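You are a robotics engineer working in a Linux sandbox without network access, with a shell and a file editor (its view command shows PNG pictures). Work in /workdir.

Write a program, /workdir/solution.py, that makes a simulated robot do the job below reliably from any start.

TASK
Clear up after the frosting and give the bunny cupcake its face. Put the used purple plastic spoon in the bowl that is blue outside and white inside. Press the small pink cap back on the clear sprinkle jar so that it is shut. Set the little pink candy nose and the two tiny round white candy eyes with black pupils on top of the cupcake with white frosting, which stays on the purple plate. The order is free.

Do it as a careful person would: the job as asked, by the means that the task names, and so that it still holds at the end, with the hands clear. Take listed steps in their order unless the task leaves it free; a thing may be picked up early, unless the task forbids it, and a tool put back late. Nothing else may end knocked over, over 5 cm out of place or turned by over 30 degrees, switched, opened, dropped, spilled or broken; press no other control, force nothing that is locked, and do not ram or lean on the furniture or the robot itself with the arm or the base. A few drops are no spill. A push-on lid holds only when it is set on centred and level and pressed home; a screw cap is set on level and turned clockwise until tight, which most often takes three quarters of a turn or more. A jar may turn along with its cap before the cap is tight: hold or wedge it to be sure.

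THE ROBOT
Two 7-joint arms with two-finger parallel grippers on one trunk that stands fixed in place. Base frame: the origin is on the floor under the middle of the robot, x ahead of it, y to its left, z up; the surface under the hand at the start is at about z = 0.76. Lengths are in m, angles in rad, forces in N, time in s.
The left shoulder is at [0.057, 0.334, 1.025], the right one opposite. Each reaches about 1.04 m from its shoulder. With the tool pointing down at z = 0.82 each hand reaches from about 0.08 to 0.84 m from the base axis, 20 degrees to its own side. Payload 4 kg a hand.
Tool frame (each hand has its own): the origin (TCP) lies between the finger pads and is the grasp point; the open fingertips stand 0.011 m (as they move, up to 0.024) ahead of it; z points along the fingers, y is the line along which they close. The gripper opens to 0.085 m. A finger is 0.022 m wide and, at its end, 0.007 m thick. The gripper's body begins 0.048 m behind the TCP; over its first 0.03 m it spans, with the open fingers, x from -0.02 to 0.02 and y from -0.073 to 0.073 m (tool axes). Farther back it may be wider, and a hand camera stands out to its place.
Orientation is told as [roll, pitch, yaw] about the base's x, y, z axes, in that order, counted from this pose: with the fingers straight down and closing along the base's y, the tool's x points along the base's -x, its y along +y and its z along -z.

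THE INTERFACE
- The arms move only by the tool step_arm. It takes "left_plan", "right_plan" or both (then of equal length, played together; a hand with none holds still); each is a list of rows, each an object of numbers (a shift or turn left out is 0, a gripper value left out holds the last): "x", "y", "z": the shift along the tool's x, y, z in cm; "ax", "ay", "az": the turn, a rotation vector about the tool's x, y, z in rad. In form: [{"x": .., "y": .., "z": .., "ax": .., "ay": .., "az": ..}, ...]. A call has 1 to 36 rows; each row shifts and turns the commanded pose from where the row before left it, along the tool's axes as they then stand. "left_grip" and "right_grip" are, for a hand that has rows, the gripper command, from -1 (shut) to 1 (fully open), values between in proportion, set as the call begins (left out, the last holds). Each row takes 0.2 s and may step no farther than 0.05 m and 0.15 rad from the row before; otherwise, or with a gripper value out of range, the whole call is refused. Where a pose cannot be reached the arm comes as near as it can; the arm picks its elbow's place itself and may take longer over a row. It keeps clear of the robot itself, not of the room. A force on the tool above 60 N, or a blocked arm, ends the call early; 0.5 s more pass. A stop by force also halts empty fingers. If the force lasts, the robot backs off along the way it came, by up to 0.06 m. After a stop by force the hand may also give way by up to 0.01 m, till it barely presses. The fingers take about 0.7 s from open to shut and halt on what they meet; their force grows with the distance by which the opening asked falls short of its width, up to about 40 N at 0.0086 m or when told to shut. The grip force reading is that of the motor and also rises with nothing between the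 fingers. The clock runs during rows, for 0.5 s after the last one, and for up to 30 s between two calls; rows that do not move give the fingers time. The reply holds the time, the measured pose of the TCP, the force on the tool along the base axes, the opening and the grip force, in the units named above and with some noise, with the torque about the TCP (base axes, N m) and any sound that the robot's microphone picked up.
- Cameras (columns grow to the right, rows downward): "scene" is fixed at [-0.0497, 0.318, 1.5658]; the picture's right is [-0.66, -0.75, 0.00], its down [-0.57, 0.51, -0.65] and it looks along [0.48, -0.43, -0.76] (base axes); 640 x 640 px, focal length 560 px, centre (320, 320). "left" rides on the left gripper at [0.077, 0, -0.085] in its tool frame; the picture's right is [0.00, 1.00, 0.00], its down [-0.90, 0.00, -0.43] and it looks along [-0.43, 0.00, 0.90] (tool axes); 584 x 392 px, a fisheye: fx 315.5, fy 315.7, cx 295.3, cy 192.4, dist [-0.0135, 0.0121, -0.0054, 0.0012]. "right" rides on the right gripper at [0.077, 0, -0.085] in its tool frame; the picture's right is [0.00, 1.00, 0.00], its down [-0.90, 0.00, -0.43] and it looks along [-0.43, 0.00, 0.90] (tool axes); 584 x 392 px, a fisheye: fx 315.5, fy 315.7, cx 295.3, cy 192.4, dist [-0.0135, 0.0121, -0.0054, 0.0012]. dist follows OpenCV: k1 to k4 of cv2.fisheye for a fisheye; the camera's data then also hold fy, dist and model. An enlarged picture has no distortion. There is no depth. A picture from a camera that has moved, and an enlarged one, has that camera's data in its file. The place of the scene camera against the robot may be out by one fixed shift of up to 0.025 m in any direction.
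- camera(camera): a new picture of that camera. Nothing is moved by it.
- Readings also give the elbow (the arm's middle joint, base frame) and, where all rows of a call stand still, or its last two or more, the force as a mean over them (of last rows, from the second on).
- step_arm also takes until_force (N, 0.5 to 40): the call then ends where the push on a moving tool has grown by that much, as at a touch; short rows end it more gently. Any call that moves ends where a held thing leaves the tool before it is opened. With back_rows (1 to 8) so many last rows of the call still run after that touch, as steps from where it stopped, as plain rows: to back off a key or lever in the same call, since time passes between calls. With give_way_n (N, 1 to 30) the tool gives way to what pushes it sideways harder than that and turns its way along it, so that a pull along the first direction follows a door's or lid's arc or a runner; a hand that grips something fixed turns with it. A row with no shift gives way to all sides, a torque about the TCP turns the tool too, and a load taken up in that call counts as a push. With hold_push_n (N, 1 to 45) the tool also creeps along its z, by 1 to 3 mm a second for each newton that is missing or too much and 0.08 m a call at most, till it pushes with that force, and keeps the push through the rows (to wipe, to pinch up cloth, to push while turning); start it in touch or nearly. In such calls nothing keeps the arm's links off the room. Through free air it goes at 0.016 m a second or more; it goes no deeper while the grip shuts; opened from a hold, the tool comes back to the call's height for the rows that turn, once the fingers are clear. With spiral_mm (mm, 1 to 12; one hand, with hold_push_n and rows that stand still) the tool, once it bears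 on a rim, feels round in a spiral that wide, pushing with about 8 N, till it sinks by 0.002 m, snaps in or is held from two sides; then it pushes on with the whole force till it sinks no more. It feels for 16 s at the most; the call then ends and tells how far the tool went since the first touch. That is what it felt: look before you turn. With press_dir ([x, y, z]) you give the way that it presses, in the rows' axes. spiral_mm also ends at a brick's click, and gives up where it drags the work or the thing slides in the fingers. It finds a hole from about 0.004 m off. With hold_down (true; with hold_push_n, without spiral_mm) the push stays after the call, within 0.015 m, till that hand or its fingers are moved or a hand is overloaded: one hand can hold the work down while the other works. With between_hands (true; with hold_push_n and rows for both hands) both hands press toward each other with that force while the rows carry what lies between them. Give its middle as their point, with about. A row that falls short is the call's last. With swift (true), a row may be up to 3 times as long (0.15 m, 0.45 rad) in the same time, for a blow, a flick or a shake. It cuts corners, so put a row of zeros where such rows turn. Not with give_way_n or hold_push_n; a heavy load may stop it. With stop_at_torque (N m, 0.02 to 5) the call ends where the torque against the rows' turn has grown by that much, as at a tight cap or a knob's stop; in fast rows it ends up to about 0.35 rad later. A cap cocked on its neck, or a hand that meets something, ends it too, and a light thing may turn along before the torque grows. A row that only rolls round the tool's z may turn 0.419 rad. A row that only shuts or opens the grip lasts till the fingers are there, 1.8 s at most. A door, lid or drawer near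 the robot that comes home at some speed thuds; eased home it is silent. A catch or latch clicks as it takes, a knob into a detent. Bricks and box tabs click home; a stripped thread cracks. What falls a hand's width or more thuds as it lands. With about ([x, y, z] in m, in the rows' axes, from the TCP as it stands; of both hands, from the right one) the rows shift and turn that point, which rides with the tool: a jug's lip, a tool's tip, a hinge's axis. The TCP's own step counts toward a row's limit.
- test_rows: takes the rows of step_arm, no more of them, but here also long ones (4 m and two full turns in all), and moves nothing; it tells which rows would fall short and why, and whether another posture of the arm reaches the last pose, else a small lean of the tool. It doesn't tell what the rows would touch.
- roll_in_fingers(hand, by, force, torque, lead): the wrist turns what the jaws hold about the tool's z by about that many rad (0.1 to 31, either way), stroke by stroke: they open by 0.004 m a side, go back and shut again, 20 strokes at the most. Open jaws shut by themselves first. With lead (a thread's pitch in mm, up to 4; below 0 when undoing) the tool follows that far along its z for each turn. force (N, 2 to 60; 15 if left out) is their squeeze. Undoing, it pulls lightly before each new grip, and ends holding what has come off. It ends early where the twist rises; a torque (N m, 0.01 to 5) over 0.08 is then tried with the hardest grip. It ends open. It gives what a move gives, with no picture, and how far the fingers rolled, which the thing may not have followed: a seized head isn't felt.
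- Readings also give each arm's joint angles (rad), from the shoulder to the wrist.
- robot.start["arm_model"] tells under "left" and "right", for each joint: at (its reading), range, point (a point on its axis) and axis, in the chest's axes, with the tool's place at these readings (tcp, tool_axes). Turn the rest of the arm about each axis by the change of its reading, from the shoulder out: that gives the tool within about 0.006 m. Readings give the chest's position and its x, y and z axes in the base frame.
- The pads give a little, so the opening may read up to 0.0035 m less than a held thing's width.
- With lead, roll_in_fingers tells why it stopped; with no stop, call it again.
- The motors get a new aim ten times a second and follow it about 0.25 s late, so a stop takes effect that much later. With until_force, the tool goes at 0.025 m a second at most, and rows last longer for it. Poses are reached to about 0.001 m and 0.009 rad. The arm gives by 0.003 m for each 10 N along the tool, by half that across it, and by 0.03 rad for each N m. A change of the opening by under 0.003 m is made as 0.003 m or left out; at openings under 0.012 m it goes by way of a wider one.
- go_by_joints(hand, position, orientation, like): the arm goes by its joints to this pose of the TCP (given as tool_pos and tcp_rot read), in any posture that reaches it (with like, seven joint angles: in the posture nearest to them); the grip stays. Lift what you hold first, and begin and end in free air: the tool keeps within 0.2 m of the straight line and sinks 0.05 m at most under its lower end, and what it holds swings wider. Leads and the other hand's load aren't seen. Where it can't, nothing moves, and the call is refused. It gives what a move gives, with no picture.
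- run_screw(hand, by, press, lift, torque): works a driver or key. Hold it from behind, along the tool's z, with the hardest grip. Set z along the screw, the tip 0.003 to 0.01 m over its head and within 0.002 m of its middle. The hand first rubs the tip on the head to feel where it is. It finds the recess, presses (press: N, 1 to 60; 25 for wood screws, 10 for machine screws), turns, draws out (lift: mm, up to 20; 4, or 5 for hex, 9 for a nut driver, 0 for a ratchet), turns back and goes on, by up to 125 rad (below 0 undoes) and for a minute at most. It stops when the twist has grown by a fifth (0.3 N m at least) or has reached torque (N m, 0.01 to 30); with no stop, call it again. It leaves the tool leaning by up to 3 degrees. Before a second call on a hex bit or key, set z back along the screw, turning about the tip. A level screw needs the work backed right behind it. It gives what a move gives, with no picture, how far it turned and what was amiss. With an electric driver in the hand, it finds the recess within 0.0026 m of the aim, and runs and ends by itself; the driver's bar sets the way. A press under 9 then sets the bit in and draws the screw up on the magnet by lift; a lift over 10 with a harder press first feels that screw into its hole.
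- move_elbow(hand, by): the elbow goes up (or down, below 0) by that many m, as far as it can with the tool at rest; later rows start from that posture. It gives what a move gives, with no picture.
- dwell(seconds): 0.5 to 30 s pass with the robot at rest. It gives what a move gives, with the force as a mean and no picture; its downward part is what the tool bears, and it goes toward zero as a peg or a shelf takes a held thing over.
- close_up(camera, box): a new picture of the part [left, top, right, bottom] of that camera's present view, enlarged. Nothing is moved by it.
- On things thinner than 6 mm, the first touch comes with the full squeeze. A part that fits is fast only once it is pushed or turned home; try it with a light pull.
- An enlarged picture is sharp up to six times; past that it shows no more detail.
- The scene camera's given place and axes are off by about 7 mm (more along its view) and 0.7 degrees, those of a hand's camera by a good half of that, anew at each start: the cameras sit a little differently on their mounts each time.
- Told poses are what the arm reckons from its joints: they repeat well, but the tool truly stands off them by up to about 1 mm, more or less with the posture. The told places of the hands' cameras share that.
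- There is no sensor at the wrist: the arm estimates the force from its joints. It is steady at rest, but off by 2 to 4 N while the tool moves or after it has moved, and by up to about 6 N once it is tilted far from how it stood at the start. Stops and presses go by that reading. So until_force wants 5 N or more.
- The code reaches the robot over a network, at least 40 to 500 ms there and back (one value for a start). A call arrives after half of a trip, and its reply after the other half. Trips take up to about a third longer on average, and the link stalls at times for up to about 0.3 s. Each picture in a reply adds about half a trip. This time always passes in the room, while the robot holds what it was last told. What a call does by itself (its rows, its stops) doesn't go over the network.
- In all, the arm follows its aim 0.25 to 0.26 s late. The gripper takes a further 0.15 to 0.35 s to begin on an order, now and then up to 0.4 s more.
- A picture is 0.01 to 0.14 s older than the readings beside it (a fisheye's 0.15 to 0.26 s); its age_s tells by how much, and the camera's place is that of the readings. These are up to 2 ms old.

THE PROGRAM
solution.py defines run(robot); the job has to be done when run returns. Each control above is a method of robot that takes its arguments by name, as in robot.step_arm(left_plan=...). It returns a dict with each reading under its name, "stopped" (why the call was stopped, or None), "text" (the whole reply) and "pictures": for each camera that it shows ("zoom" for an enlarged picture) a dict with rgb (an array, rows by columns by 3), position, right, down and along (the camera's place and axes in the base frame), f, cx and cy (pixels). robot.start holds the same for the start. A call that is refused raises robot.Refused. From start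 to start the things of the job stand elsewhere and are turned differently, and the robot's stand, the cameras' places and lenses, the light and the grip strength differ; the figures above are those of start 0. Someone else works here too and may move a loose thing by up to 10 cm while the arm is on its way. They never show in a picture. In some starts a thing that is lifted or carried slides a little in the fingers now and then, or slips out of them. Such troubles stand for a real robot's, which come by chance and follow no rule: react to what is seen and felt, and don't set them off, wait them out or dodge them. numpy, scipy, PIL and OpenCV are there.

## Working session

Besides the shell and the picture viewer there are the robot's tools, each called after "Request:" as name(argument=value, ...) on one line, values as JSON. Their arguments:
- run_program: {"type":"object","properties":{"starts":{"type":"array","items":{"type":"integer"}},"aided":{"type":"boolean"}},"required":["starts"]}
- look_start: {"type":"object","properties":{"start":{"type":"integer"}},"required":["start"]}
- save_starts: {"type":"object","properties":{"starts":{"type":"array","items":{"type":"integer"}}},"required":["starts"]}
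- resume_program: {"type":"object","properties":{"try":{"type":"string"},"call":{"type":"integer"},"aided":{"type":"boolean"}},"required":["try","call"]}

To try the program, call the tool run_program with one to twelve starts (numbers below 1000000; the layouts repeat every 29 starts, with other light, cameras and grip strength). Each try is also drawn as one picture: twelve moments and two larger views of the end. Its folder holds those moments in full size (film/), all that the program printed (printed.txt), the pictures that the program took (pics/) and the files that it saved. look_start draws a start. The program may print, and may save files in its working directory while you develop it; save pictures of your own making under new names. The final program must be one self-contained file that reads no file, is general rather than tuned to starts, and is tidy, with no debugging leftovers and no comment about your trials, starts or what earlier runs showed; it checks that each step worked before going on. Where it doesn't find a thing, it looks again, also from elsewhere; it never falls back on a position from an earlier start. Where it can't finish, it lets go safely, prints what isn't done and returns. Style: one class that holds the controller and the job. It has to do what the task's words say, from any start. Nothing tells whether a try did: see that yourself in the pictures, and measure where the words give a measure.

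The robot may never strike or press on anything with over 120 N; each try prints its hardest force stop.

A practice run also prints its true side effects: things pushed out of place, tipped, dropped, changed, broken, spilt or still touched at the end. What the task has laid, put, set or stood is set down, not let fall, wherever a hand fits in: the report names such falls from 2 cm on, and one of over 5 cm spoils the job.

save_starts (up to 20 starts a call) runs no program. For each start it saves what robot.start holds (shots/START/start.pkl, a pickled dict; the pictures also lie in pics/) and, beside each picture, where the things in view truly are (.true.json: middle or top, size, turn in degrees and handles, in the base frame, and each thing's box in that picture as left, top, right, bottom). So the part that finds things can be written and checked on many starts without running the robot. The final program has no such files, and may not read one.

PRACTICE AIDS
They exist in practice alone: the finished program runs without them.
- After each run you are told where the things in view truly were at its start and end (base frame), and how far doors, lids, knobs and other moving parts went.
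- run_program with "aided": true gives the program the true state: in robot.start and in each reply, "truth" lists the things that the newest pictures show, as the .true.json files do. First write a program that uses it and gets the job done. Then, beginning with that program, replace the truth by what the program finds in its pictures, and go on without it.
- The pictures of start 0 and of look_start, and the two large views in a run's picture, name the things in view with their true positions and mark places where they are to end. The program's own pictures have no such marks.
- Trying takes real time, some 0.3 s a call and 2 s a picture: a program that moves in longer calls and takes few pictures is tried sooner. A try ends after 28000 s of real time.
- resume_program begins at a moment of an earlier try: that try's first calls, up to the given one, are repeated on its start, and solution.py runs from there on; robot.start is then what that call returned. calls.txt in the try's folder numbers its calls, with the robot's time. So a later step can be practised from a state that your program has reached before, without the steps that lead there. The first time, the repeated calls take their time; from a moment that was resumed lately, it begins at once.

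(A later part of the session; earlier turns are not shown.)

Request:
run_program(starts=[24,4,16,21,13,8], aided=true)

```text
start 24: the program ran to its end; ended at 435 s after 217 calls; force stops 0; side effects: none; picture: runs/045_start24/film.png
truly, at the start (base frame, m): plastic spoon middle [0.375, -0.317, 0.766], turned 27.0 degrees; cereal bowl middle [0.465, -0.165, 0.794], turned 90.0 degrees; sprinkle jar middle [0.584, 0.025, 0.812], turned -141.0 degrees; candy nose middle [0.404, 0.143, 0.762], turned 173.0 degrees; frosted cupcake middle [0.302, 0.004, 0.789]; candy eye middle [0.477, 0.11, 0.762], turned -71.0 degrees; plastic plate middle [0.645, -0.155, 0.77], turned 86.0 degrees; sugar bunny ear middle [0.648, -0.193, 0.765], turned -100.0 degrees; sugar bunny ear middle [0.68, -0.19, 0.765], turned 100.0 degrees; sugar bunny ear middle [0.685, -0.15, 0.765], turned 82.0 degrees; sugar bunny ear middle [0.678, -0.113, 0.765], turned 130.0 degrees; golden syrup bottle flip lid middle [0.57, 0.45, 0.931], turned to -0.0 degrees (shut 0.0, open 150.0); sugar bunny ear middle [0.342, -0.054, 0.765], turned 114.0 degrees; sugar bunny ear middle [0.354, -0.027, 0.765], turned 98.0 degrees; turntable platter middle [0.615, -0.48, 0.823], turned to 0.0 degrees (shut 0.0, open 360.0); jar cap middle [0.38, 0.19, 0.765], turned 90.0 degrees
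truly, at the end (base frame, m): plastic spoon middle [0.375, -0.317, 0.766], turned 27.0 degrees; cereal bowl middle [0.465, -0.165, 0.794], turned 90.0 degrees; sprinkle jar middle [0.584, 0.025, 0.812], turned -141.0 degrees; candy nose middle [0.313, -0.038, 0.765], turned 120.0 degrees; frosted cupcake middle [0.27, 0.0, 0.789]; candy eye middle [0.604, 0.158, 0.762], turned -17.0 degrees; candy eye middle [0.477, 0.11, 0.762], turned -71.0 degrees; plastic plate middle [0.299, -0.015, 0.77], turned 92.0 degrees; sugar bunny ear middle [0.341, -0.055, 0.765], turned 114.0 degrees; sugar bunny ear middle [0.349, -0.031, 0.765], turned 110.0 degrees; liquorice whisker middle [0.276, -0.058, 0.764], turned 149.0 degrees; liquorice whisker middle [0.262, -0.033, 0.764], turned 128.0 degrees; golden syrup bottle flip lid middle [0.57, 0.45, 0.931], turned to -0.0 degrees (shut 0.0, open 150.0); plain cupcake in a blue case middle [0.34, 0.605, 0.801]; jar cap middle [0.38, 0.19, 0.765], turned 90.0 degrees; plastic spoon middle [0.36, 0.46, 0.766], turned -174.0 degrees
truly, parts that move: golden syrup bottle flip lid turns from 0 (shut) to 150 (open) degrees: -0 at the start, -0 to -0 on the way, -0 at the end; turntable platter turns from 0 (shut) to 360 (open) degrees: 0 at the start, 0 to 0 on the way, 0 at the end

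start 4: the program ran to its end; ended at 512 s after 224 calls; force stops 0; side effects: none; picture: runs/045_start4/film.png
truly, at the start (base frame, m): plastic spoon middle [0.353, -0.277, 0.766], turned -125.0 degrees; cereal bowl middle [0.544, -0.2, 0.794], turned 90.0 degrees; sprinkle jar middle [0.648, 0.265, 0.812], turned -85.0 degrees; candy nose middle [0.614, 0.208, 0.762], turned 2.0 degrees; frosted cupcake middle [0.381, -0.031, 0.789]; candy eye middle [0.576, 0.244, 0.762], turned -142.0 degrees; candy eye middle [0.657, 0.119, 0.762], turned -160.0 degrees; jar cap middle [0.38, 0.19, 0.765], turned 90.0 degrees; golden syrup bottle flip lid middle [0.57, 0.45, 0.931], turned to -0.0 degrees (shut 0.0, open 150.0); sugar bunny ear middle [0.421, -0.089, 0.765], turned 114.0 degrees; sugar bunny ear middle [0.433, -0.062, 0.765], turned 98.0 degrees; liquorice whisker middle [0.357, -0.093, 0.764], turned 150.0 degrees; plastic plate middle [0.379, -0.05, 0.77], turned 93.0 degrees; liquorice whisker middle [0.345, -0.068, 0.764], turned 120.0 degrees; golden syrup bottle middle [0.57, 0.45, 0.843], turned 110.0 degrees; plastic spoon middle [0.439, 0.425, 0.766], turned -174.0 degrees
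truly, at the end (base frame, m): plastic spoon middle [0.353, -0.277, 0.766], turned -125.0 degrees; cereal bowl middle [0.544, -0.2, 0.794], turned 90.0 degrees; sprinkle jar middle [0.648, 0.265, 0.812], turned -85.0 degrees; candy nose middle [0.385, -0.007, 0.765], turned 109.0 degrees; frosted cupcake middle [0.349, -0.046, 0.789]; candy eye middle [0.576, 0.244, 0.762], turned -142.0 degrees; candy eye middle [0.657, 0.119, 0.762], turned -160.0 degrees; plastic plate middle [0.345, -0.058, 0.77], turned 92.0 degrees; sugar bunny ear middle [0.399, -0.07, 0.765], turned 97.0 degrees; sugar bunny ear middle [0.387, -0.097, 0.765], turned 114.0 degrees; liquorice whisker middle [0.323, -0.1, 0.764], turned 149.0 degrees; jar cap middle [0.38, 0.19, 0.765], turned 90.0 degrees; golden syrup bottle flip lid middle [0.57, 0.45, 0.931], turned to -0.0 degrees (shut 0.0, open 150.0); plain cupcake in a blue case middle [0.34, 0.604, 0.801]; plastic spoon middle [0.439, 0.425, 0.766], turned -174.0 degrees; golden syrup bottle middle [0.57, 0.45, 0.843], turned 110.0 degrees
truly, parts that move: golden syrup bottle flip lid turns from 0 (shut) to 150 (open) degrees: -0 at the start, -0 to -0 on the way, -0 at the end; turntable platter turns from 0 (shut) to 360 (open) degrees: 0 at the start, 0 to 0 on the way, 0 at the end
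At the nose: a plate's rim keeps the fingers from the nose
At the nose: a plate's rim keeps the fingers from the nose
At the nose: a plate's rim keeps the fingers from the nose
At the nose: a plate's rim keeps the fingers from the nose

start 16: the program ran to its end; ended at 302 s after 137 calls; force stops 0; side effects: ear was pushed out of place; ear was pushed out of place; whisker was pushed out of place; picture: runs/045_start16/film.png
truly, at the start (base frame, m): plastic spoon middle [0.336, -0.234, 0.766], turned -114.0 degrees; cereal bowl middle [0.592, -0.2, 0.794], turned 90.0 degrees; sprinkle jar middle [0.736, 0.17, 0.812], turned 46.0 degrees; candy nose middle [0.596, 0.145, 0.762], turned -97.0 degrees; frosted cupcake middle [0.429, -0.031, 0.789]; candy eye middle [0.722, 0.071, 0.762], turned 130.0 degrees; candy eye middle [0.701, 0.239, 0.762], turned -119.0 degrees; golden syrup bottle flip lid middle [0.62, 0.45, 0.931], turned to -0.0 degrees (shut 0.0, open 150.0); jar cap middle [0.43, 0.19, 0.765], turned 90.0 degrees; golden syrup bottle middle [0.62, 0.45, 0.843], turned 110.0 degrees; plastic spoon middle [0.487, 0.425, 0.766], turned -174.0 degrees; liquorice whisker middle [0.393, -0.068, 0.764], turned 120.0 degrees; liquorice whisker middle [0.405, -0.093, 0.764], turned 150.0 degrees; liquorice whisker middle [0.372, -0.044, 0.764], turned 90.0 degrees; plastic plate middle [0.427, -0.05, 0.77], turned 93.0 degrees; sugar bunny ear middle [0.469, -0.089, 0.765], turned 114.0 degrees
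truly, at the end (base frame, m): plastic spoon middle [0.336, -0.234, 0.766], turned -114.0 degrees; cereal bowl middle [0.592, -0.2, 0.794], turned 90.0 degrees; sprinkle jar middle [0.736, 0.17, 0.812], turned 46.0 degrees; candy nose middle [0.484, -0.049, 0.765], turned 64.0 degrees; frosted cupcake middle [0.425, -0.039, 0.789]; candy eye middle [0.722, 0.071, 0.762], turned 130.0 degrees; candy eye middle [0.701, 0.239, 0.762], turned -119.0 degrees; sugar bunny ear middle [0.454, -0.066, 0.765], turned 27.0 degrees; plastic plate middle [0.428, -0.046, 0.77], turned 94.0 degrees; sugar bunny ear middle [0.419, -0.09, 0.765], turned -23.0 degrees; liquorice whisker middle [0.385, -0.082, 0.764], turned 145.0 degrees; liquorice whisker middle [0.376, -0.04, 0.764], turned 89.0 degrees; plain cupcake in a blue case middle [0.39, 0.604, 0.801]; jar cap middle [0.43, 0.19, 0.765], turned 90.0 degrees; plastic spoon middle [0.487, 0.425, 0.766], turned -174.0 degrees; golden syrup bottle middle [0.62, 0.45, 0.843], turned 110.0 degrees
truly, parts that move: golden syrup bottle flip lid turns from 0 (shut) to 150 (open) degrees: -0 at the start, -0 to -0 on the way, -0 at the end; turntable platter turns from 0 (shut) to 360 (open) degrees: 0 at the start, 0 to 0 on the way, 0 at the end
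At the nose: stopped in row 3 (right hand): the held thing left the tool; the commanded pose is now the measured one
At the nose: a plate's rim keeps the fingers from the nose
At the nose: stopped in row 4 (right hand): the held thing left the tool; the commanded pose is now the measured one
At the nose: a plate's rim keeps the fingers from the nose

start 21: the program ran to its end; ended at 196 s after 102 calls; force stops 0; side effects: none; picture: runs/045_start21/film.png
truly, at the start (base frame, m): plastic spoon middle [0.436, -0.24, 0.766], turned -100.0 degrees; cereal bowl middle [0.551, -0.15, 0.794], turned 90.0 degrees; sprinkle jar middle [0.464, 0.398, 0.812], turned 47.0 degrees; candy nose middle [0.621, 0.112, 0.762], turned 13.0 degrees; frosted cupcake middle [0.388, 0.019, 0.789]; candy eye middle [0.396, 0.164, 0.762], turned 29.0 degrees; sugar bunny ear middle [0.428, -0.039, 0.765], turned 114.0 degrees; sugar bunny ear middle [0.44, -0.012, 0.765], turned 98.0 degrees; plastic plate middle [0.386, 0.0, 0.77], turned 93.0 degrees; liquorice whisker middle [0.364, -0.043, 0.764], turned 150.0 degrees; liquorice whisker middle [0.352, -0.018, 0.764], turned 120.0 degrees; liquorice whisker middle [0.331, 0.006, 0.764], turned 90.0 degrees; golden syrup bottle flip lid middle [0.57, 0.5, 0.931], turned to -0.0 degrees (shut 0.0, open 150.0); jar cap middle [0.38, 0.24, 0.765], turned 90.0 degrees; plastic plate middle [0.731, -0.14, 0.77], turned 86.0 degrees; sugar bunny ear middle [0.734, -0.178, 0.765], turned -100.0 degrees
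truly, at the end (base frame, m): plastic spoon middle [0.436, -0.24, 0.766], turned -100.0 degrees; cereal bowl middle [0.551, -0.15, 0.794], turned 90.0 degrees; sprinkle jar middle [0.464, 0.398, 0.812], turned 47.0 degrees; candy nose middle [0.42, 0.058, 0.765], turned 109.0 degrees; frosted cupcake middle [0.385, 0.014, 0.789]; candy eye middle [0.396, 0.164, 0.762], turned 29.0 degrees; candy eye middle [0.53, 0.066, 0.762], turned -72.0 degrees; plastic plate middle [0.386, 0.0, 0.77], turned 93.0 degrees; sugar bunny ear middle [0.44, -0.012, 0.765], turned 98.0 degrees; sugar bunny ear middle [0.428, -0.039, 0.765], turned 114.0 degrees; liquorice whisker middle [0.352, -0.018, 0.764], turned 120.0 degrees; liquorice whisker middle [0.364, -0.043, 0.764], turned 150.0 degrees; jar cap middle [0.38, 0.24, 0.765], turned 90.0 degrees; turntable platter middle [0.615, -0.43, 0.823], turned to 0.0 degrees (shut 0.0, open 360.0); cake turntable middle [0.615, -0.43, 0.786], turned 90.0 degrees; sponge middle [0.771, 0.045, 0.776]
truly, parts that move: golden syrup bottle flip lid turns from 0 (shut) to 150 (open) degrees: -0 at the start, -0 to -0 on the way, -0 at the end; turntable platter turns from 0 (shut) to 360 (open) degrees: 0 at the start, 0 to 0 on the way, 0 at the end
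At the nose: a plate's rim keeps the fingers from the nose
At the nose: a plate's rim keeps the fingers from the nose
At the nose: a plate's rim keeps the fingers from the nose
At the nose: a plate's rim keeps the fingers from the nose

start 13: the program ran to its end; ended at 1406 s after 628 calls; force stops 0; side effects: none; picture: runs/045_start13/film.png
truly, at the start (base frame, m): plastic spoon middle [0.317, -0.291, 0.766], turned 163.0 degrees; cereal bowl middle [0.519, -0.25, 0.794], turned 90.0 degrees; sprinkle jar middle [0.742, 0.074, 0.812], turned 91.0 degrees; candy nose middle [0.564, -0.085, 0.762], turned 53.0 degrees; frosted cupcake middle [0.356, -0.081, 0.789]; candy eye middle [0.633, 0.169, 0.762], turned -8.0 degrees; candy eye middle [0.64, 0.194, 0.762], turned -97.0 degrees; sugar bunny ear middle [0.396, -0.139, 0.765], turned 114.0 degrees; sugar bunny ear middle [0.408, -0.112, 0.765], turned 98.0 degrees; liquorice whisker middle [0.332, -0.143, 0.764], turned 150.0 degrees; golden syrup bottle flip lid middle [0.57, 0.4, 0.931], turned to -0.0 degrees (shut 0.0, open 150.0); jar cap middle [0.38, 0.14, 0.765], turned 90.0 degrees; plastic plate middle [0.354, -0.1, 0.77], turned 93.0 degrees; liquorice whisker middle [0.32, -0.118, 0.764], turned 120.0 degrees; liquorice whisker middle [0.299, -0.094, 0.764], turned 90.0 degrees; golden syrup bottle middle [0.57, 0.4, 0.843], turned 110.0 degrees
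truly, at the end (base frame, m): plastic spoon middle [0.317, -0.291, 0.766], turned 163.0 degrees; cereal bowl middle [0.519, -0.25, 0.794], turned 90.0 degrees; sprinkle jar middle [0.742, 0.074, 0.812], turned 91.0 degrees; candy nose middle [0.381, -0.135, 0.766], turned 162.0 degrees; frosted cupcake middle [0.334, -0.1, 0.789]; candy eye middle [0.633, 0.169, 0.762], turned -8.0 degrees; candy eye middle [0.64, 0.194, 0.762], turned -97.0 degrees; ramekin middle [0.675, 0.345, 0.783], turned 90.0 degrees; frosting tub middle [0.85, 0.1, 0.806], turned 90.0 degrees; tub lid middle [0.87, 0.23, 0.764], turned 90.0 degrees; jar cap middle [0.38, 0.14, 0.765], turned 90.0 degrees; plastic spoon middle [0.414, 0.375, 0.766], turned -174.0 degrees; sponge middle [0.739, -0.055, 0.776]; turntable platter middle [0.615, -0.53, 0.823], turned to 0.0 degrees (shut 0.0, open 360.0); cake turntable middle [0.615, -0.53, 0.786], turned 90.0 degrees; sugar bunny ear middle [0.368, -0.142, 0.765], turned 114.0 degrees
truly, parts that move: golden syrup bottle flip lid turns from 0 (shut) to 150 (open) degrees: -0 at the start, -0 to -0 on the way, -0 at the end; turntable platter turns from 0 (shut) to 360 (open) degrees: 0 at the start, 0 to 0 on the way, 0 at the end
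At the nose: stopped in row 3 (right hand): the held thing left the tool; the commanded pose is now the measured one
At the nose: the nose was not found
At the nose: the nose was not found
At the nose: the nose was not found
At the nose: the nose was not found

start 8: the program ran to its end; ended at 478 s after 255 calls; force stops 1, the hardest at 60 N; side effects: none; picture: runs/045_start8/film.png
truly, at the start (base frame, m): plastic spoon middle [0.43, -0.424, 0.766], turned 28.0 degrees; cereal bowl middle [0.515, -0.208, 0.794], turned 90.0 degrees; sprinkle jar middle [0.544, 0.303, 0.812], turned 164.0 degrees; candy nose middle [0.514, 0.147, 0.762], turned -91.0 degrees; frosted cupcake middle [0.352, -0.039, 0.789]; candy eye middle [0.678, 0.131, 0.762], turned 98.0 degrees; candy eye middle [0.487, 0.199, 0.762], turned 87.0 degrees; golden syrup bottle flip lid middle [0.62, 0.4, 0.931], turned to -0.0 degrees (shut 0.0, open 150.0); jar cap middle [0.43, 0.14, 0.765], turned 90.0 degrees; plastic plate middle [0.35, -0.058, 0.77], turned 93.0 degrees; sugar bunny ear middle [0.392, -0.097, 0.765], turned 114.0 degrees; liquorice whisker middle [0.328, -0.101, 0.764], turned 150.0 degrees; sugar bunny ear middle [0.404, -0.07, 0.765], turned 98.0 degrees; liquorice whisker middle [0.316, -0.076, 0.764], turned 120.0 degrees; golden syrup bottle middle [0.62, 0.4, 0.843], turned 110.0 degrees; plastic spoon middle [0.41, 0.417, 0.766], turned -174.0 degrees
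truly, at the end (base frame, m): plastic spoon middle [0.43, -0.424, 0.766], turned 28.0 degrees; cereal bowl middle [0.515, -0.208, 0.794], turned 90.0 degrees; sprinkle jar middle [0.544, 0.303, 0.812], turned 164.0 degrees; candy nose middle [0.388, -0.069, 0.765], turned 121.0 degrees; frosted cupcake middle [0.33, -0.02, 0.789]; candy eye middle [0.678, 0.131, 0.762], turned 98.0 degrees; candy eye middle [0.487, 0.199, 0.762], turned 87.0 degrees; sugar bunny ear middle [0.41, -0.069, 0.765], turned 90.0 degrees; sugar bunny ear middle [0.395, -0.094, 0.765], turned 115.0 degrees; plastic plate middle [0.352, -0.056, 0.77], turned 94.0 degrees; liquorice whisker middle [0.331, -0.099, 0.764], turned 151.0 degrees; liquorice whisker middle [0.318, -0.075, 0.764], turned 121.0 degrees; liquorice whisker middle [0.297, -0.051, 0.764], turned 91.0 degrees; plain cupcake in a blue case middle [0.39, 0.554, 0.801]; jar cap middle [0.43, 0.14, 0.765], turned 90.0 degrees; plastic spoon middle [0.41, 0.417, 0.766], turned -174.0 degrees
truly, parts that move: golden syrup bottle flip lid turns from 0 (shut) to 150 (open) degrees: -0 at the start, -0 to -0 on the way, -0 at the end; turntable platter turns from 0 (shut) to 360 (open) degrees: 0 at the start, 0 to 0 on the way, 0 at the end
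At the nose: stopped in row 1 (right hand): the force on the tool passed its limit at 60 N (the readings are from after the stop); the commanded pose is now the measured one
At the nose: a plate's rim keeps the fingers from the nose
At the nose: the fingers did not come down beside the nose
At the nose: the fingers did not come down beside the nose
At the nose: the fingers did not come down beside the nose
At the nose: the fingers did not come down beside the nose
```

```bash
cd /workdir; ls; ls src dev; wc -l src/*
```

```text
dev
pics
runs
shots
solution.py
src
src_v1
start0
tmp
dev:
aided1.py
build.sh
capz.py
core.py
ed.py
final_v1.py
geo.py
helpers.py
lg.sh
mk_caps.py
mk_spoons.py
montage.py
moves.py
off.py
peek.py
pinch.py
runs.txt
seg.py
showviews.py
sum.py
sv.py
t_all.py
t_bot.py
t_bot2.py
t_cal.py
t_candy.py
t_cap10.py
t_cap5.py
t_cap6.py
t_cap7.py
t_cap8.py
t_cap9.py
t_col.py
t_col2.py
t_cramp.py
t_crop.py
t_det.py
t_dim.py
t_face.py
t_fe.py
t_fing.py
t_gap.py
t_hover.py
t_hue.py
t_jar.py
t_jar2.py
t_lab.py
t_lay.py
t_lean.py
t_map.py
t_moved.py
t_nose.py
t_nose2.py
t_ov.py
t_over.py
t_plate.py
t_plate2.py
t_rebase.py
t_rel.py
t_rel2.py
t_rim.py
t_rim2.py
t_rim3.py
t_seat.py
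t_sil.py
t_slide.py
t_sp.py
t_sp2.py
t_spoon.py
t_surv.py
t_tab.py
t_wb.py
t_yaw.py
tr.py
wrap.py
x_cap.py
x_cap2.py
x_cap3.py
x_drop.py
x_eye.py
x_lean.py
x_nose.py
x_res.py
x_sp.py
x_stage.py

src:
00_head.py
05_move.py
10_camera.py
20_find.py
30_room.py
40_look.py
50_job.py
90_run.py
   84 src/00_head.py
  170 src/05_move.py
  180 src/10_camera.py
  192 src/20_find.py
  106 src/30_room.py
  236 src/40_look.py
  503 src/50_job.py
    4 src/90_run.py
 1475 total
```

```bash
cd /workdir; cat src/00_head.py src/05_move.py
```

```text
"""Shuts the sprinkle jar, gives the cupcake its face and puts the spoon in the bowl."""
import itertools

import cv2
import numpy as np
from scipy import ndimage
from scipy.optimize import least_squares, minimize
from scipy.spatial.transform import Rotation

PI = np.pi
UP = np.array([0.0, 0.0, 1.0])
RAISED = np.array([0.0, 0.0, 1.0, 0.0, 0.0])
UPRIGHT = np.array([1.0, 1.0, 1.0, 1.0, 0.0])
HANDS = ("left", "right")
SIDE = {"left": 1.0, "right": -1.0}
OTHER = {"left": "right", "right": "left"}
SHOULDER = np.array([0.06, 0.33, 1.025])
ARM_SPAN = np.array([0.25, 0.727])  # shoulder to wrist, with the elbow nearly folded and nearly straight
HAND_LENGTH = 0.31  # wrist to TCP
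CAMERA = np.array([0.077, 0.0, -0.085])  # in the tool frame
TABLE = 0.76
AREA = (0.16, 0.96, -0.76, 0.64)
LEVELS = np.array([4, 12, 20, 28, 36, 46, 56, 66, 78, 90, 105, 120, 140, 160, 175, 190]) / 1000

# Radius and height of the things; the cupcake's height is with its plate.
SIZE = {"cap": (0.0264, 0.010), "jar": (0.0262, 0.104), "bowl": (0.075, 0.068), "cupcake": (0.038, 0.051),
        "nose": (0.006, 0.005), "eye": (0.0045, 0.004), "spoon": (0.0725, 0.012), "bottle": (0.038, 0.172),
        "plate": (0.098, 0.019), "mint": (0.098, 0.019)}
# For the bowl, the purple and the green plate: between which radii the rim keeps the hand off, and how far to slide it.
DISHES = {"bowl": (0.035, 0.1, 0.058), "plate": (0.07, 0.115, 0.038), "mint": (0.07, 0.115, 0.038)}
# Places along the spoon, from its handle's end to its head's, and its half width there.
SPOON = ((-0.0725, -0.066, 0.024, 0.036, 0.05, 0.064, 0.074), (0.004, 0.0095, 0.0055, 0.0135, 0.0168, 0.0135, 0.003))
# A plate's floor, wall and lip: shares of the way from its middle to its edge, and the heights there.
PLATE = ((0, 0.74, 0.86, 1), (0.003, 0.003, 0.016, 0.019))
LABEL = (0.0615, 0.084)  # heights of the edges of the label's light band
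# Opening on the way down, opening asked for the hold, height of the last look before a thing is taken.
# An eye is a small dome that springs out of a firm grip, so it is only just pinched.
GRIPS = {"cap": (0.068, 0.050, 0.03), "nose": (0.022, 0.006, 0.033), "eye": (0.018, 0.0078, 0.033),
         "spoon": (0.028, 0.003, 0.07)}
NECK = 0.0245  # radius of the jar's neck and of the cap's inside
# The way of the cap's low lip: how far past the neck's wall, how deep under the rim, and how much the cap is tilted.
HOOK = ((-0.0035, -0.003, 0.25), (-0.0035, 0.0035, 0.25), (0.0015, 0.0035, 0.25), (0.004, 0.0035, 0.02),
        (0.0035, 0.019, 0.0))
# Places of the face's parts, from the middle of the frosting.
FACE = {"nose": [(0.021, 0.0, 0.0)], "eye": [(0.005, 0.016, 0.0), (0.005, -0.016, 0.0)]}
# Poses are (x, y, z, yaw, lean): the TCP's place, its turn about the vertical, its tilt about the closing line.
PARK = {hand: np.array([0.36, 0.48 * SIDE[hand], 1.04, PI, 0]) for hand in HANDS}
POSTURE = [0.0, 0.2, -0.5, 1.4, 0.1, 1.55, 2.6]  # joint angles from which an arm reaches all over the table
SURVEY = {"left": [(0.52, 0.40, 1.03, 1.5 * PI), (0.52, 0.20, 1.00, 1.5 * PI), (0.58, 0.18, 1.03, PI),
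                   (0.52, 0.22, 1.03, 0.5 * PI), (0.52, 0.00, 1.00, 0.5 * PI)],
          "right": [(0.52, -0.02, 1.00, 1.5 * PI), (0.52, -0.28, 1.03, 1.5 * PI), (0.55, -0.32, 1.03, PI),
                    (0.52, -0.20, 1.00, 0.5 * PI), (0.52, -0.48, 1.03, 0.5 * PI)]}


class CupcakeJob:
    """The controller and the job. A step that goes wrong raises an error and is tried anew."""

    def __init__(self, robot):
        self.robot = robot
        self.state = robot.start
        self.lens = {}
        for hand in HANDS:
            view, (place, turn) = robot.start["pictures"][hand], self.pose(hand)
            self.lens[hand] = dict(view, hand=hand, turn=turn, from_tcp=(view["position"] - place) @ self.axes(view))
        self.mount = {hand: np.zeros(6) for hand in HANDS}
        self.gain = {hand: np.ones(3) for hand in HANDS}
        self.middle = {}
        self.votes = None
        self.known = {kind: [] for kind in SIZE}
        self.plates = []  # their middles, and the bearing of a corner of each
        self.face = {kind: [] for kind in FACE}
        self.blanks = []  # where eyes lie on the cupcake with their pupils down
        self.load = None
        self.twists = itertools.cycle((0.0, 0.26, 0.13, -0.13))
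        self.snapped = False
        self.overturned = False
        self.heading = 0.0  # of the spoon, from its handle to its head
        self.swing = 0.0  # after a failure, things are looked at from another side
        self.shunned = np.nan  # and gripped at another yaw
        self.awkward = []  # poses at which an arm could go no farther
        self.missed = []  # where the last look before a grip showed nothing; a thing found there again was only hidden
        self.trail = []  # where candies were last known to be
        self.stood = {}  # where the dishes that have been slid aside stood before
        self.finished = set()

    # ---------------------------------------------------------------- moving

    @staticmethod
    def turn(yaw, lean=0.0):
        return Rotation.from_euler("yz", [lean, yaw]).as_matrix() @ np.diag([-1.0, 1.0, -1.0])

    @staticmethod
    def apart(a, b):
        return float(np.hypot(a[0] - b[0], a[1] - b[1]))

    def pose(self, hand):
        turn = Rotation.from_euler("xyz", self.state[hand + "_tcp_rot"]).as_matrix() @ self.turn(0)
        return np.array(self.state[hand + "_tool_pos"], float), turn

    def width(self, hand):
        return self.state[hand + "_width"]

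    def where(self, hand):
        """The hand's present pose; the yaw is counted on through the wrist's whole range."""
        place, turn = self.pose(hand)
        forearm = place - HAND_LENGTH * turn[:, 2] - self.state[hand + "_elbow"]
        about = np.arctan2(forearm[1], forearm[0]) + PI - SIDE[hand] * self.state[hand + "_joint angles"][6]
        yaw = np.arctan2(-turn[0, 1], turn[1, 1])
        return np.array([*place, about + (yaw - about + PI) % (2 * PI) - PI, np.arctan2(turn[2, 0], -turn[2, 2])])

    @staticmethod
    def shoulder(hand):
        return SHOULDER * [1, SIDE[hand], 1]

    def yaws(self, hand, place):
        """The least and the greatest yaw that the wrist allows over a place."""
        way = place[:3] - self.shoulder(hand)
        return np.arctan2(way[1], way[0]) + np.array([0.9, 2 * PI - 0.9])

    def in_reach(self, hand, pose):
        """The pose, shifted toward the shoulder or away from it as far as is needed to reach it."""
        arm = pose[:3] - HAND_LENGTH * self.turn(*pose[3:])[:, 2] - self.shoulder(hand)
        out = np.hypot(arm[0], arm[1])
        excess = out - np.clip(out, *np.sqrt(np.maximum(ARM_SPAN ** 2 - arm[2] ** 2, 0)))
        return pose - np.append(arm[:2] / out * excess, np.zeros(3))

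    def holding(self, point, yaw, lean, offset):
        """The pose at which a point given in the tool frame lies at a point of the room."""
        return np.array([*(point - self.turn(yaw, lean) @ offset), yaw, lean])

    def rows_through(self, hand, frames):
        """The rows that lead the TCP through these (place, turn)."""
        rows = []
        for (place, turn), (goal, new) in zip([self.pose(hand), *frames], frames):
            values = (*(100 * turn.T @ (goal - place)), *Rotation.from_matrix(turn.T @ new).as_rotvec())
            rows.append(dict(zip(("x", "y", "z", "ax", "ay", "az"), map(float, values))))
        return rows

    def rows(self, hand, path, pace):
        poses = []
        for last, goal in zip([self.where(hand), *path], path):
            count = max(np.linalg.norm((goal - last)[:3]) / pace, np.abs(goal - last)[3:].sum() / 0.12, 1)
            poses += list(np.linspace(last, goal, int(np.ceil(count)) + 1)[1:])
        return self.rows_through(hand, [(pose[:3], self.turn(*pose[3:])) for pose in poses])

    def play(self, plans, rest=0, width=None, **limits):
        """Plays rows, then some still ones. Tells whether a touch that was asked for ended them."""
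        count = max(map(len, plans.values())) + rest
        for first in range(0, count, 36):
            call = {hand + "_plan": (rows + [{"x": 0.0}] * count)[first:min(first + 36, count)]
                    for hand, rows in plans.items()}
            if width is not None:
                call.update({hand + "_grip": float(np.clip(width / 0.0425 - 1, -1, 1)) for hand in plans})
            self.state = self.robot.step_arm(**call, **limits)
            self.snapped |= any(line.startswith("heard") and "snap" in line for line in self.state["text"].split("\n"))
            why = self.state["stopped"] or ""
            if "as much as was asked" in why:
                return True
            if "left the tool" in why:
                if not self.load:
                    return False
                self.lose()
            if why:
                raise RuntimeError(why)
            if "out of reach" in self.state["text"]:
                self.awkward += [self.where(hand) for hand in plans]
                raise RuntimeError("a pose is out of reach")
        return False

    def move(self, hand, pose, pace=0.04, rest=3, **options):
        return self.play({hand: self.rows(hand, [pose], pace)}, rest, **options)

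    def swivel(self, hand, goal, new, width=None):
        """Goes straight to a place while the hand turns the shortest way to any attitude."""
        place, turn = self.pose(hand)
        spin = Rotation.from_matrix(new @ turn.T).as_rotvec()
        frames = [(place + part * (goal - place), Rotation.from_rotvec(part * spin).as_matrix() @ turn)
                  for part in np.linspace(0, 1, 25)[1:]]
        self.play({hand: self.rows_through(hand, frames)}, 3, width)

    def shift(self, hand, way, pace, rest=0, **options):
        """Shifts the commanded pose without turning it."""
        count = max(int(np.ceil(np.linalg.norm(way) / pace)), 1)
        row = dict(zip("xyz", map(float, 100 * self.pose(hand)[1].T @ way / count)))
        return self.play({hand: [row] * count}, rest, **options)

    def settle(self, hand, pose):
        """Takes out what is left of the way to a pose; the arm doesn't follow the smallest steps."""
        for _ in range(2):
            miss = pose[:3] - self.pose(hand)[0]
            if np.linalg.norm(miss) > 0.0008:
                self.shift(hand, miss, 0.005, rest=3)

    def lower(self, hand, pose):
        """Comes down to a pose through what should be free air."""
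        if self.move(hand, pose, pace=0.005, until_force=9):
            raise RuntimeError("the hand met something on its way down")

    def touch(self, hand, depth, force=5, pace=0.001):
        return self.shift(hand, -depth * UP, pace, until_force=force)

    def grip(self, hand, width, rest=4):
        self.play({hand: []}, rest, width)

    def rise(self, hand, by, pace=0.02, **options):
        self.move(hand, self.in_reach(hand, self.where(hand) + by * RAISED), pace, **options)

    def travel(self, hand, goal, width=None):
        """Goes to a pose, or as far over it as is needed, clear of all that lies on the way.

        An empty hand keeps to one level. A load is carried low, rather round tall things than over them,
        and away from the table's front edge."""
        pace, slope, bends = (0.02, 0.02, (0, 0.06, -0.06, 0.12, -0.12)) if self.load else (0.03, 0, (0,))
        relief = np.maximum(self.relief([pace])[0], TABLE + 0.01)
        body = self.body(max(self.width(hand), width or 0))
        start = self.where(hand)
        steps = np.arange(int(max(self.apart(start, goal) / pace, np.abs(goal - start)[3:].sum() / 0.12)) + 2)
        across = np.cross(UP, (goal - start)[:3]) / max(self.apart(start, goal), 0.1)
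        end = goal + max(self.lowest(goal, body, relief) + 0.02 - goal[2], 0) * RAISED
        routes = []
        for bend in bends:
            path = np.linspace(start, goal, len(steps))
            path[:, :3] += bend * np.sin(PI * steps / steps[-1])[:, None] * across
            need = np.array([self.lowest(pose, body, relief) + 0.02 for pose in path])
            need[[0, -1]] = max(need[0], start[2]), end[2]
            path[:, 2] = (need - slope * np.maximum(np.abs(steps - steps[:, None]) - 1, 0)).max(1)
            cost = path[:, 2].mean() + 0.1 * abs(bend) + 2 * np.maximum(0.3 - path[:, 0], 0).max()
            routes.append((cost, [*path, end]))
        path = min(routes, key=lambda route: route[0])[1]
        self.play({hand: self.rows(hand, [self.in_reach(hand, pose) for pose in path], 1.5 * pace)}, 3, width)

    def hover(self, hand, pose, width=None):
        self.travel(hand, pose, width)
        if self.where(hand)[2] > pose[2] + 0.002:
            self.lower(hand, pose)

    def park(self, hand):
        if np.linalg.norm(self.where(hand) - PARK[hand]) > 0.05:
            self.travel(hand, PARK[hand])

    def unfold(self, hand):
        """Changes the arm's posture if its shoulder or wrist is turned over, or a joint is near its end."""
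        angles = np.array(self.state[hand + "_joint angles"])
        if angles[[1, 5]].min() < 0 or np.abs(angles[[0, 2, 4]]).max() > 2.4:
            self.rise(hand, max(1.08 - self.where(hand)[2], 0), pace=0.04)
            self.state = self.robot.go_by_joints(hand=hand, position=[0.42, 0.24 * SIDE[hand], 1.12],
                                                 orientation=[0, 0, 0], like=POSTURE)

    def hand_for(self, *places):
        """The hand that reaches these places best."""
        return min(HANDS, key=lambda hand: max(self.apart(place, self.shoulder(hand)) for place in places))

    def serves(self, hand, place):
        return SIDE[hand] * place[1] > -0.3 and 0.12 < self.apart(place, self.shoulder(hand)) < 0.85
```

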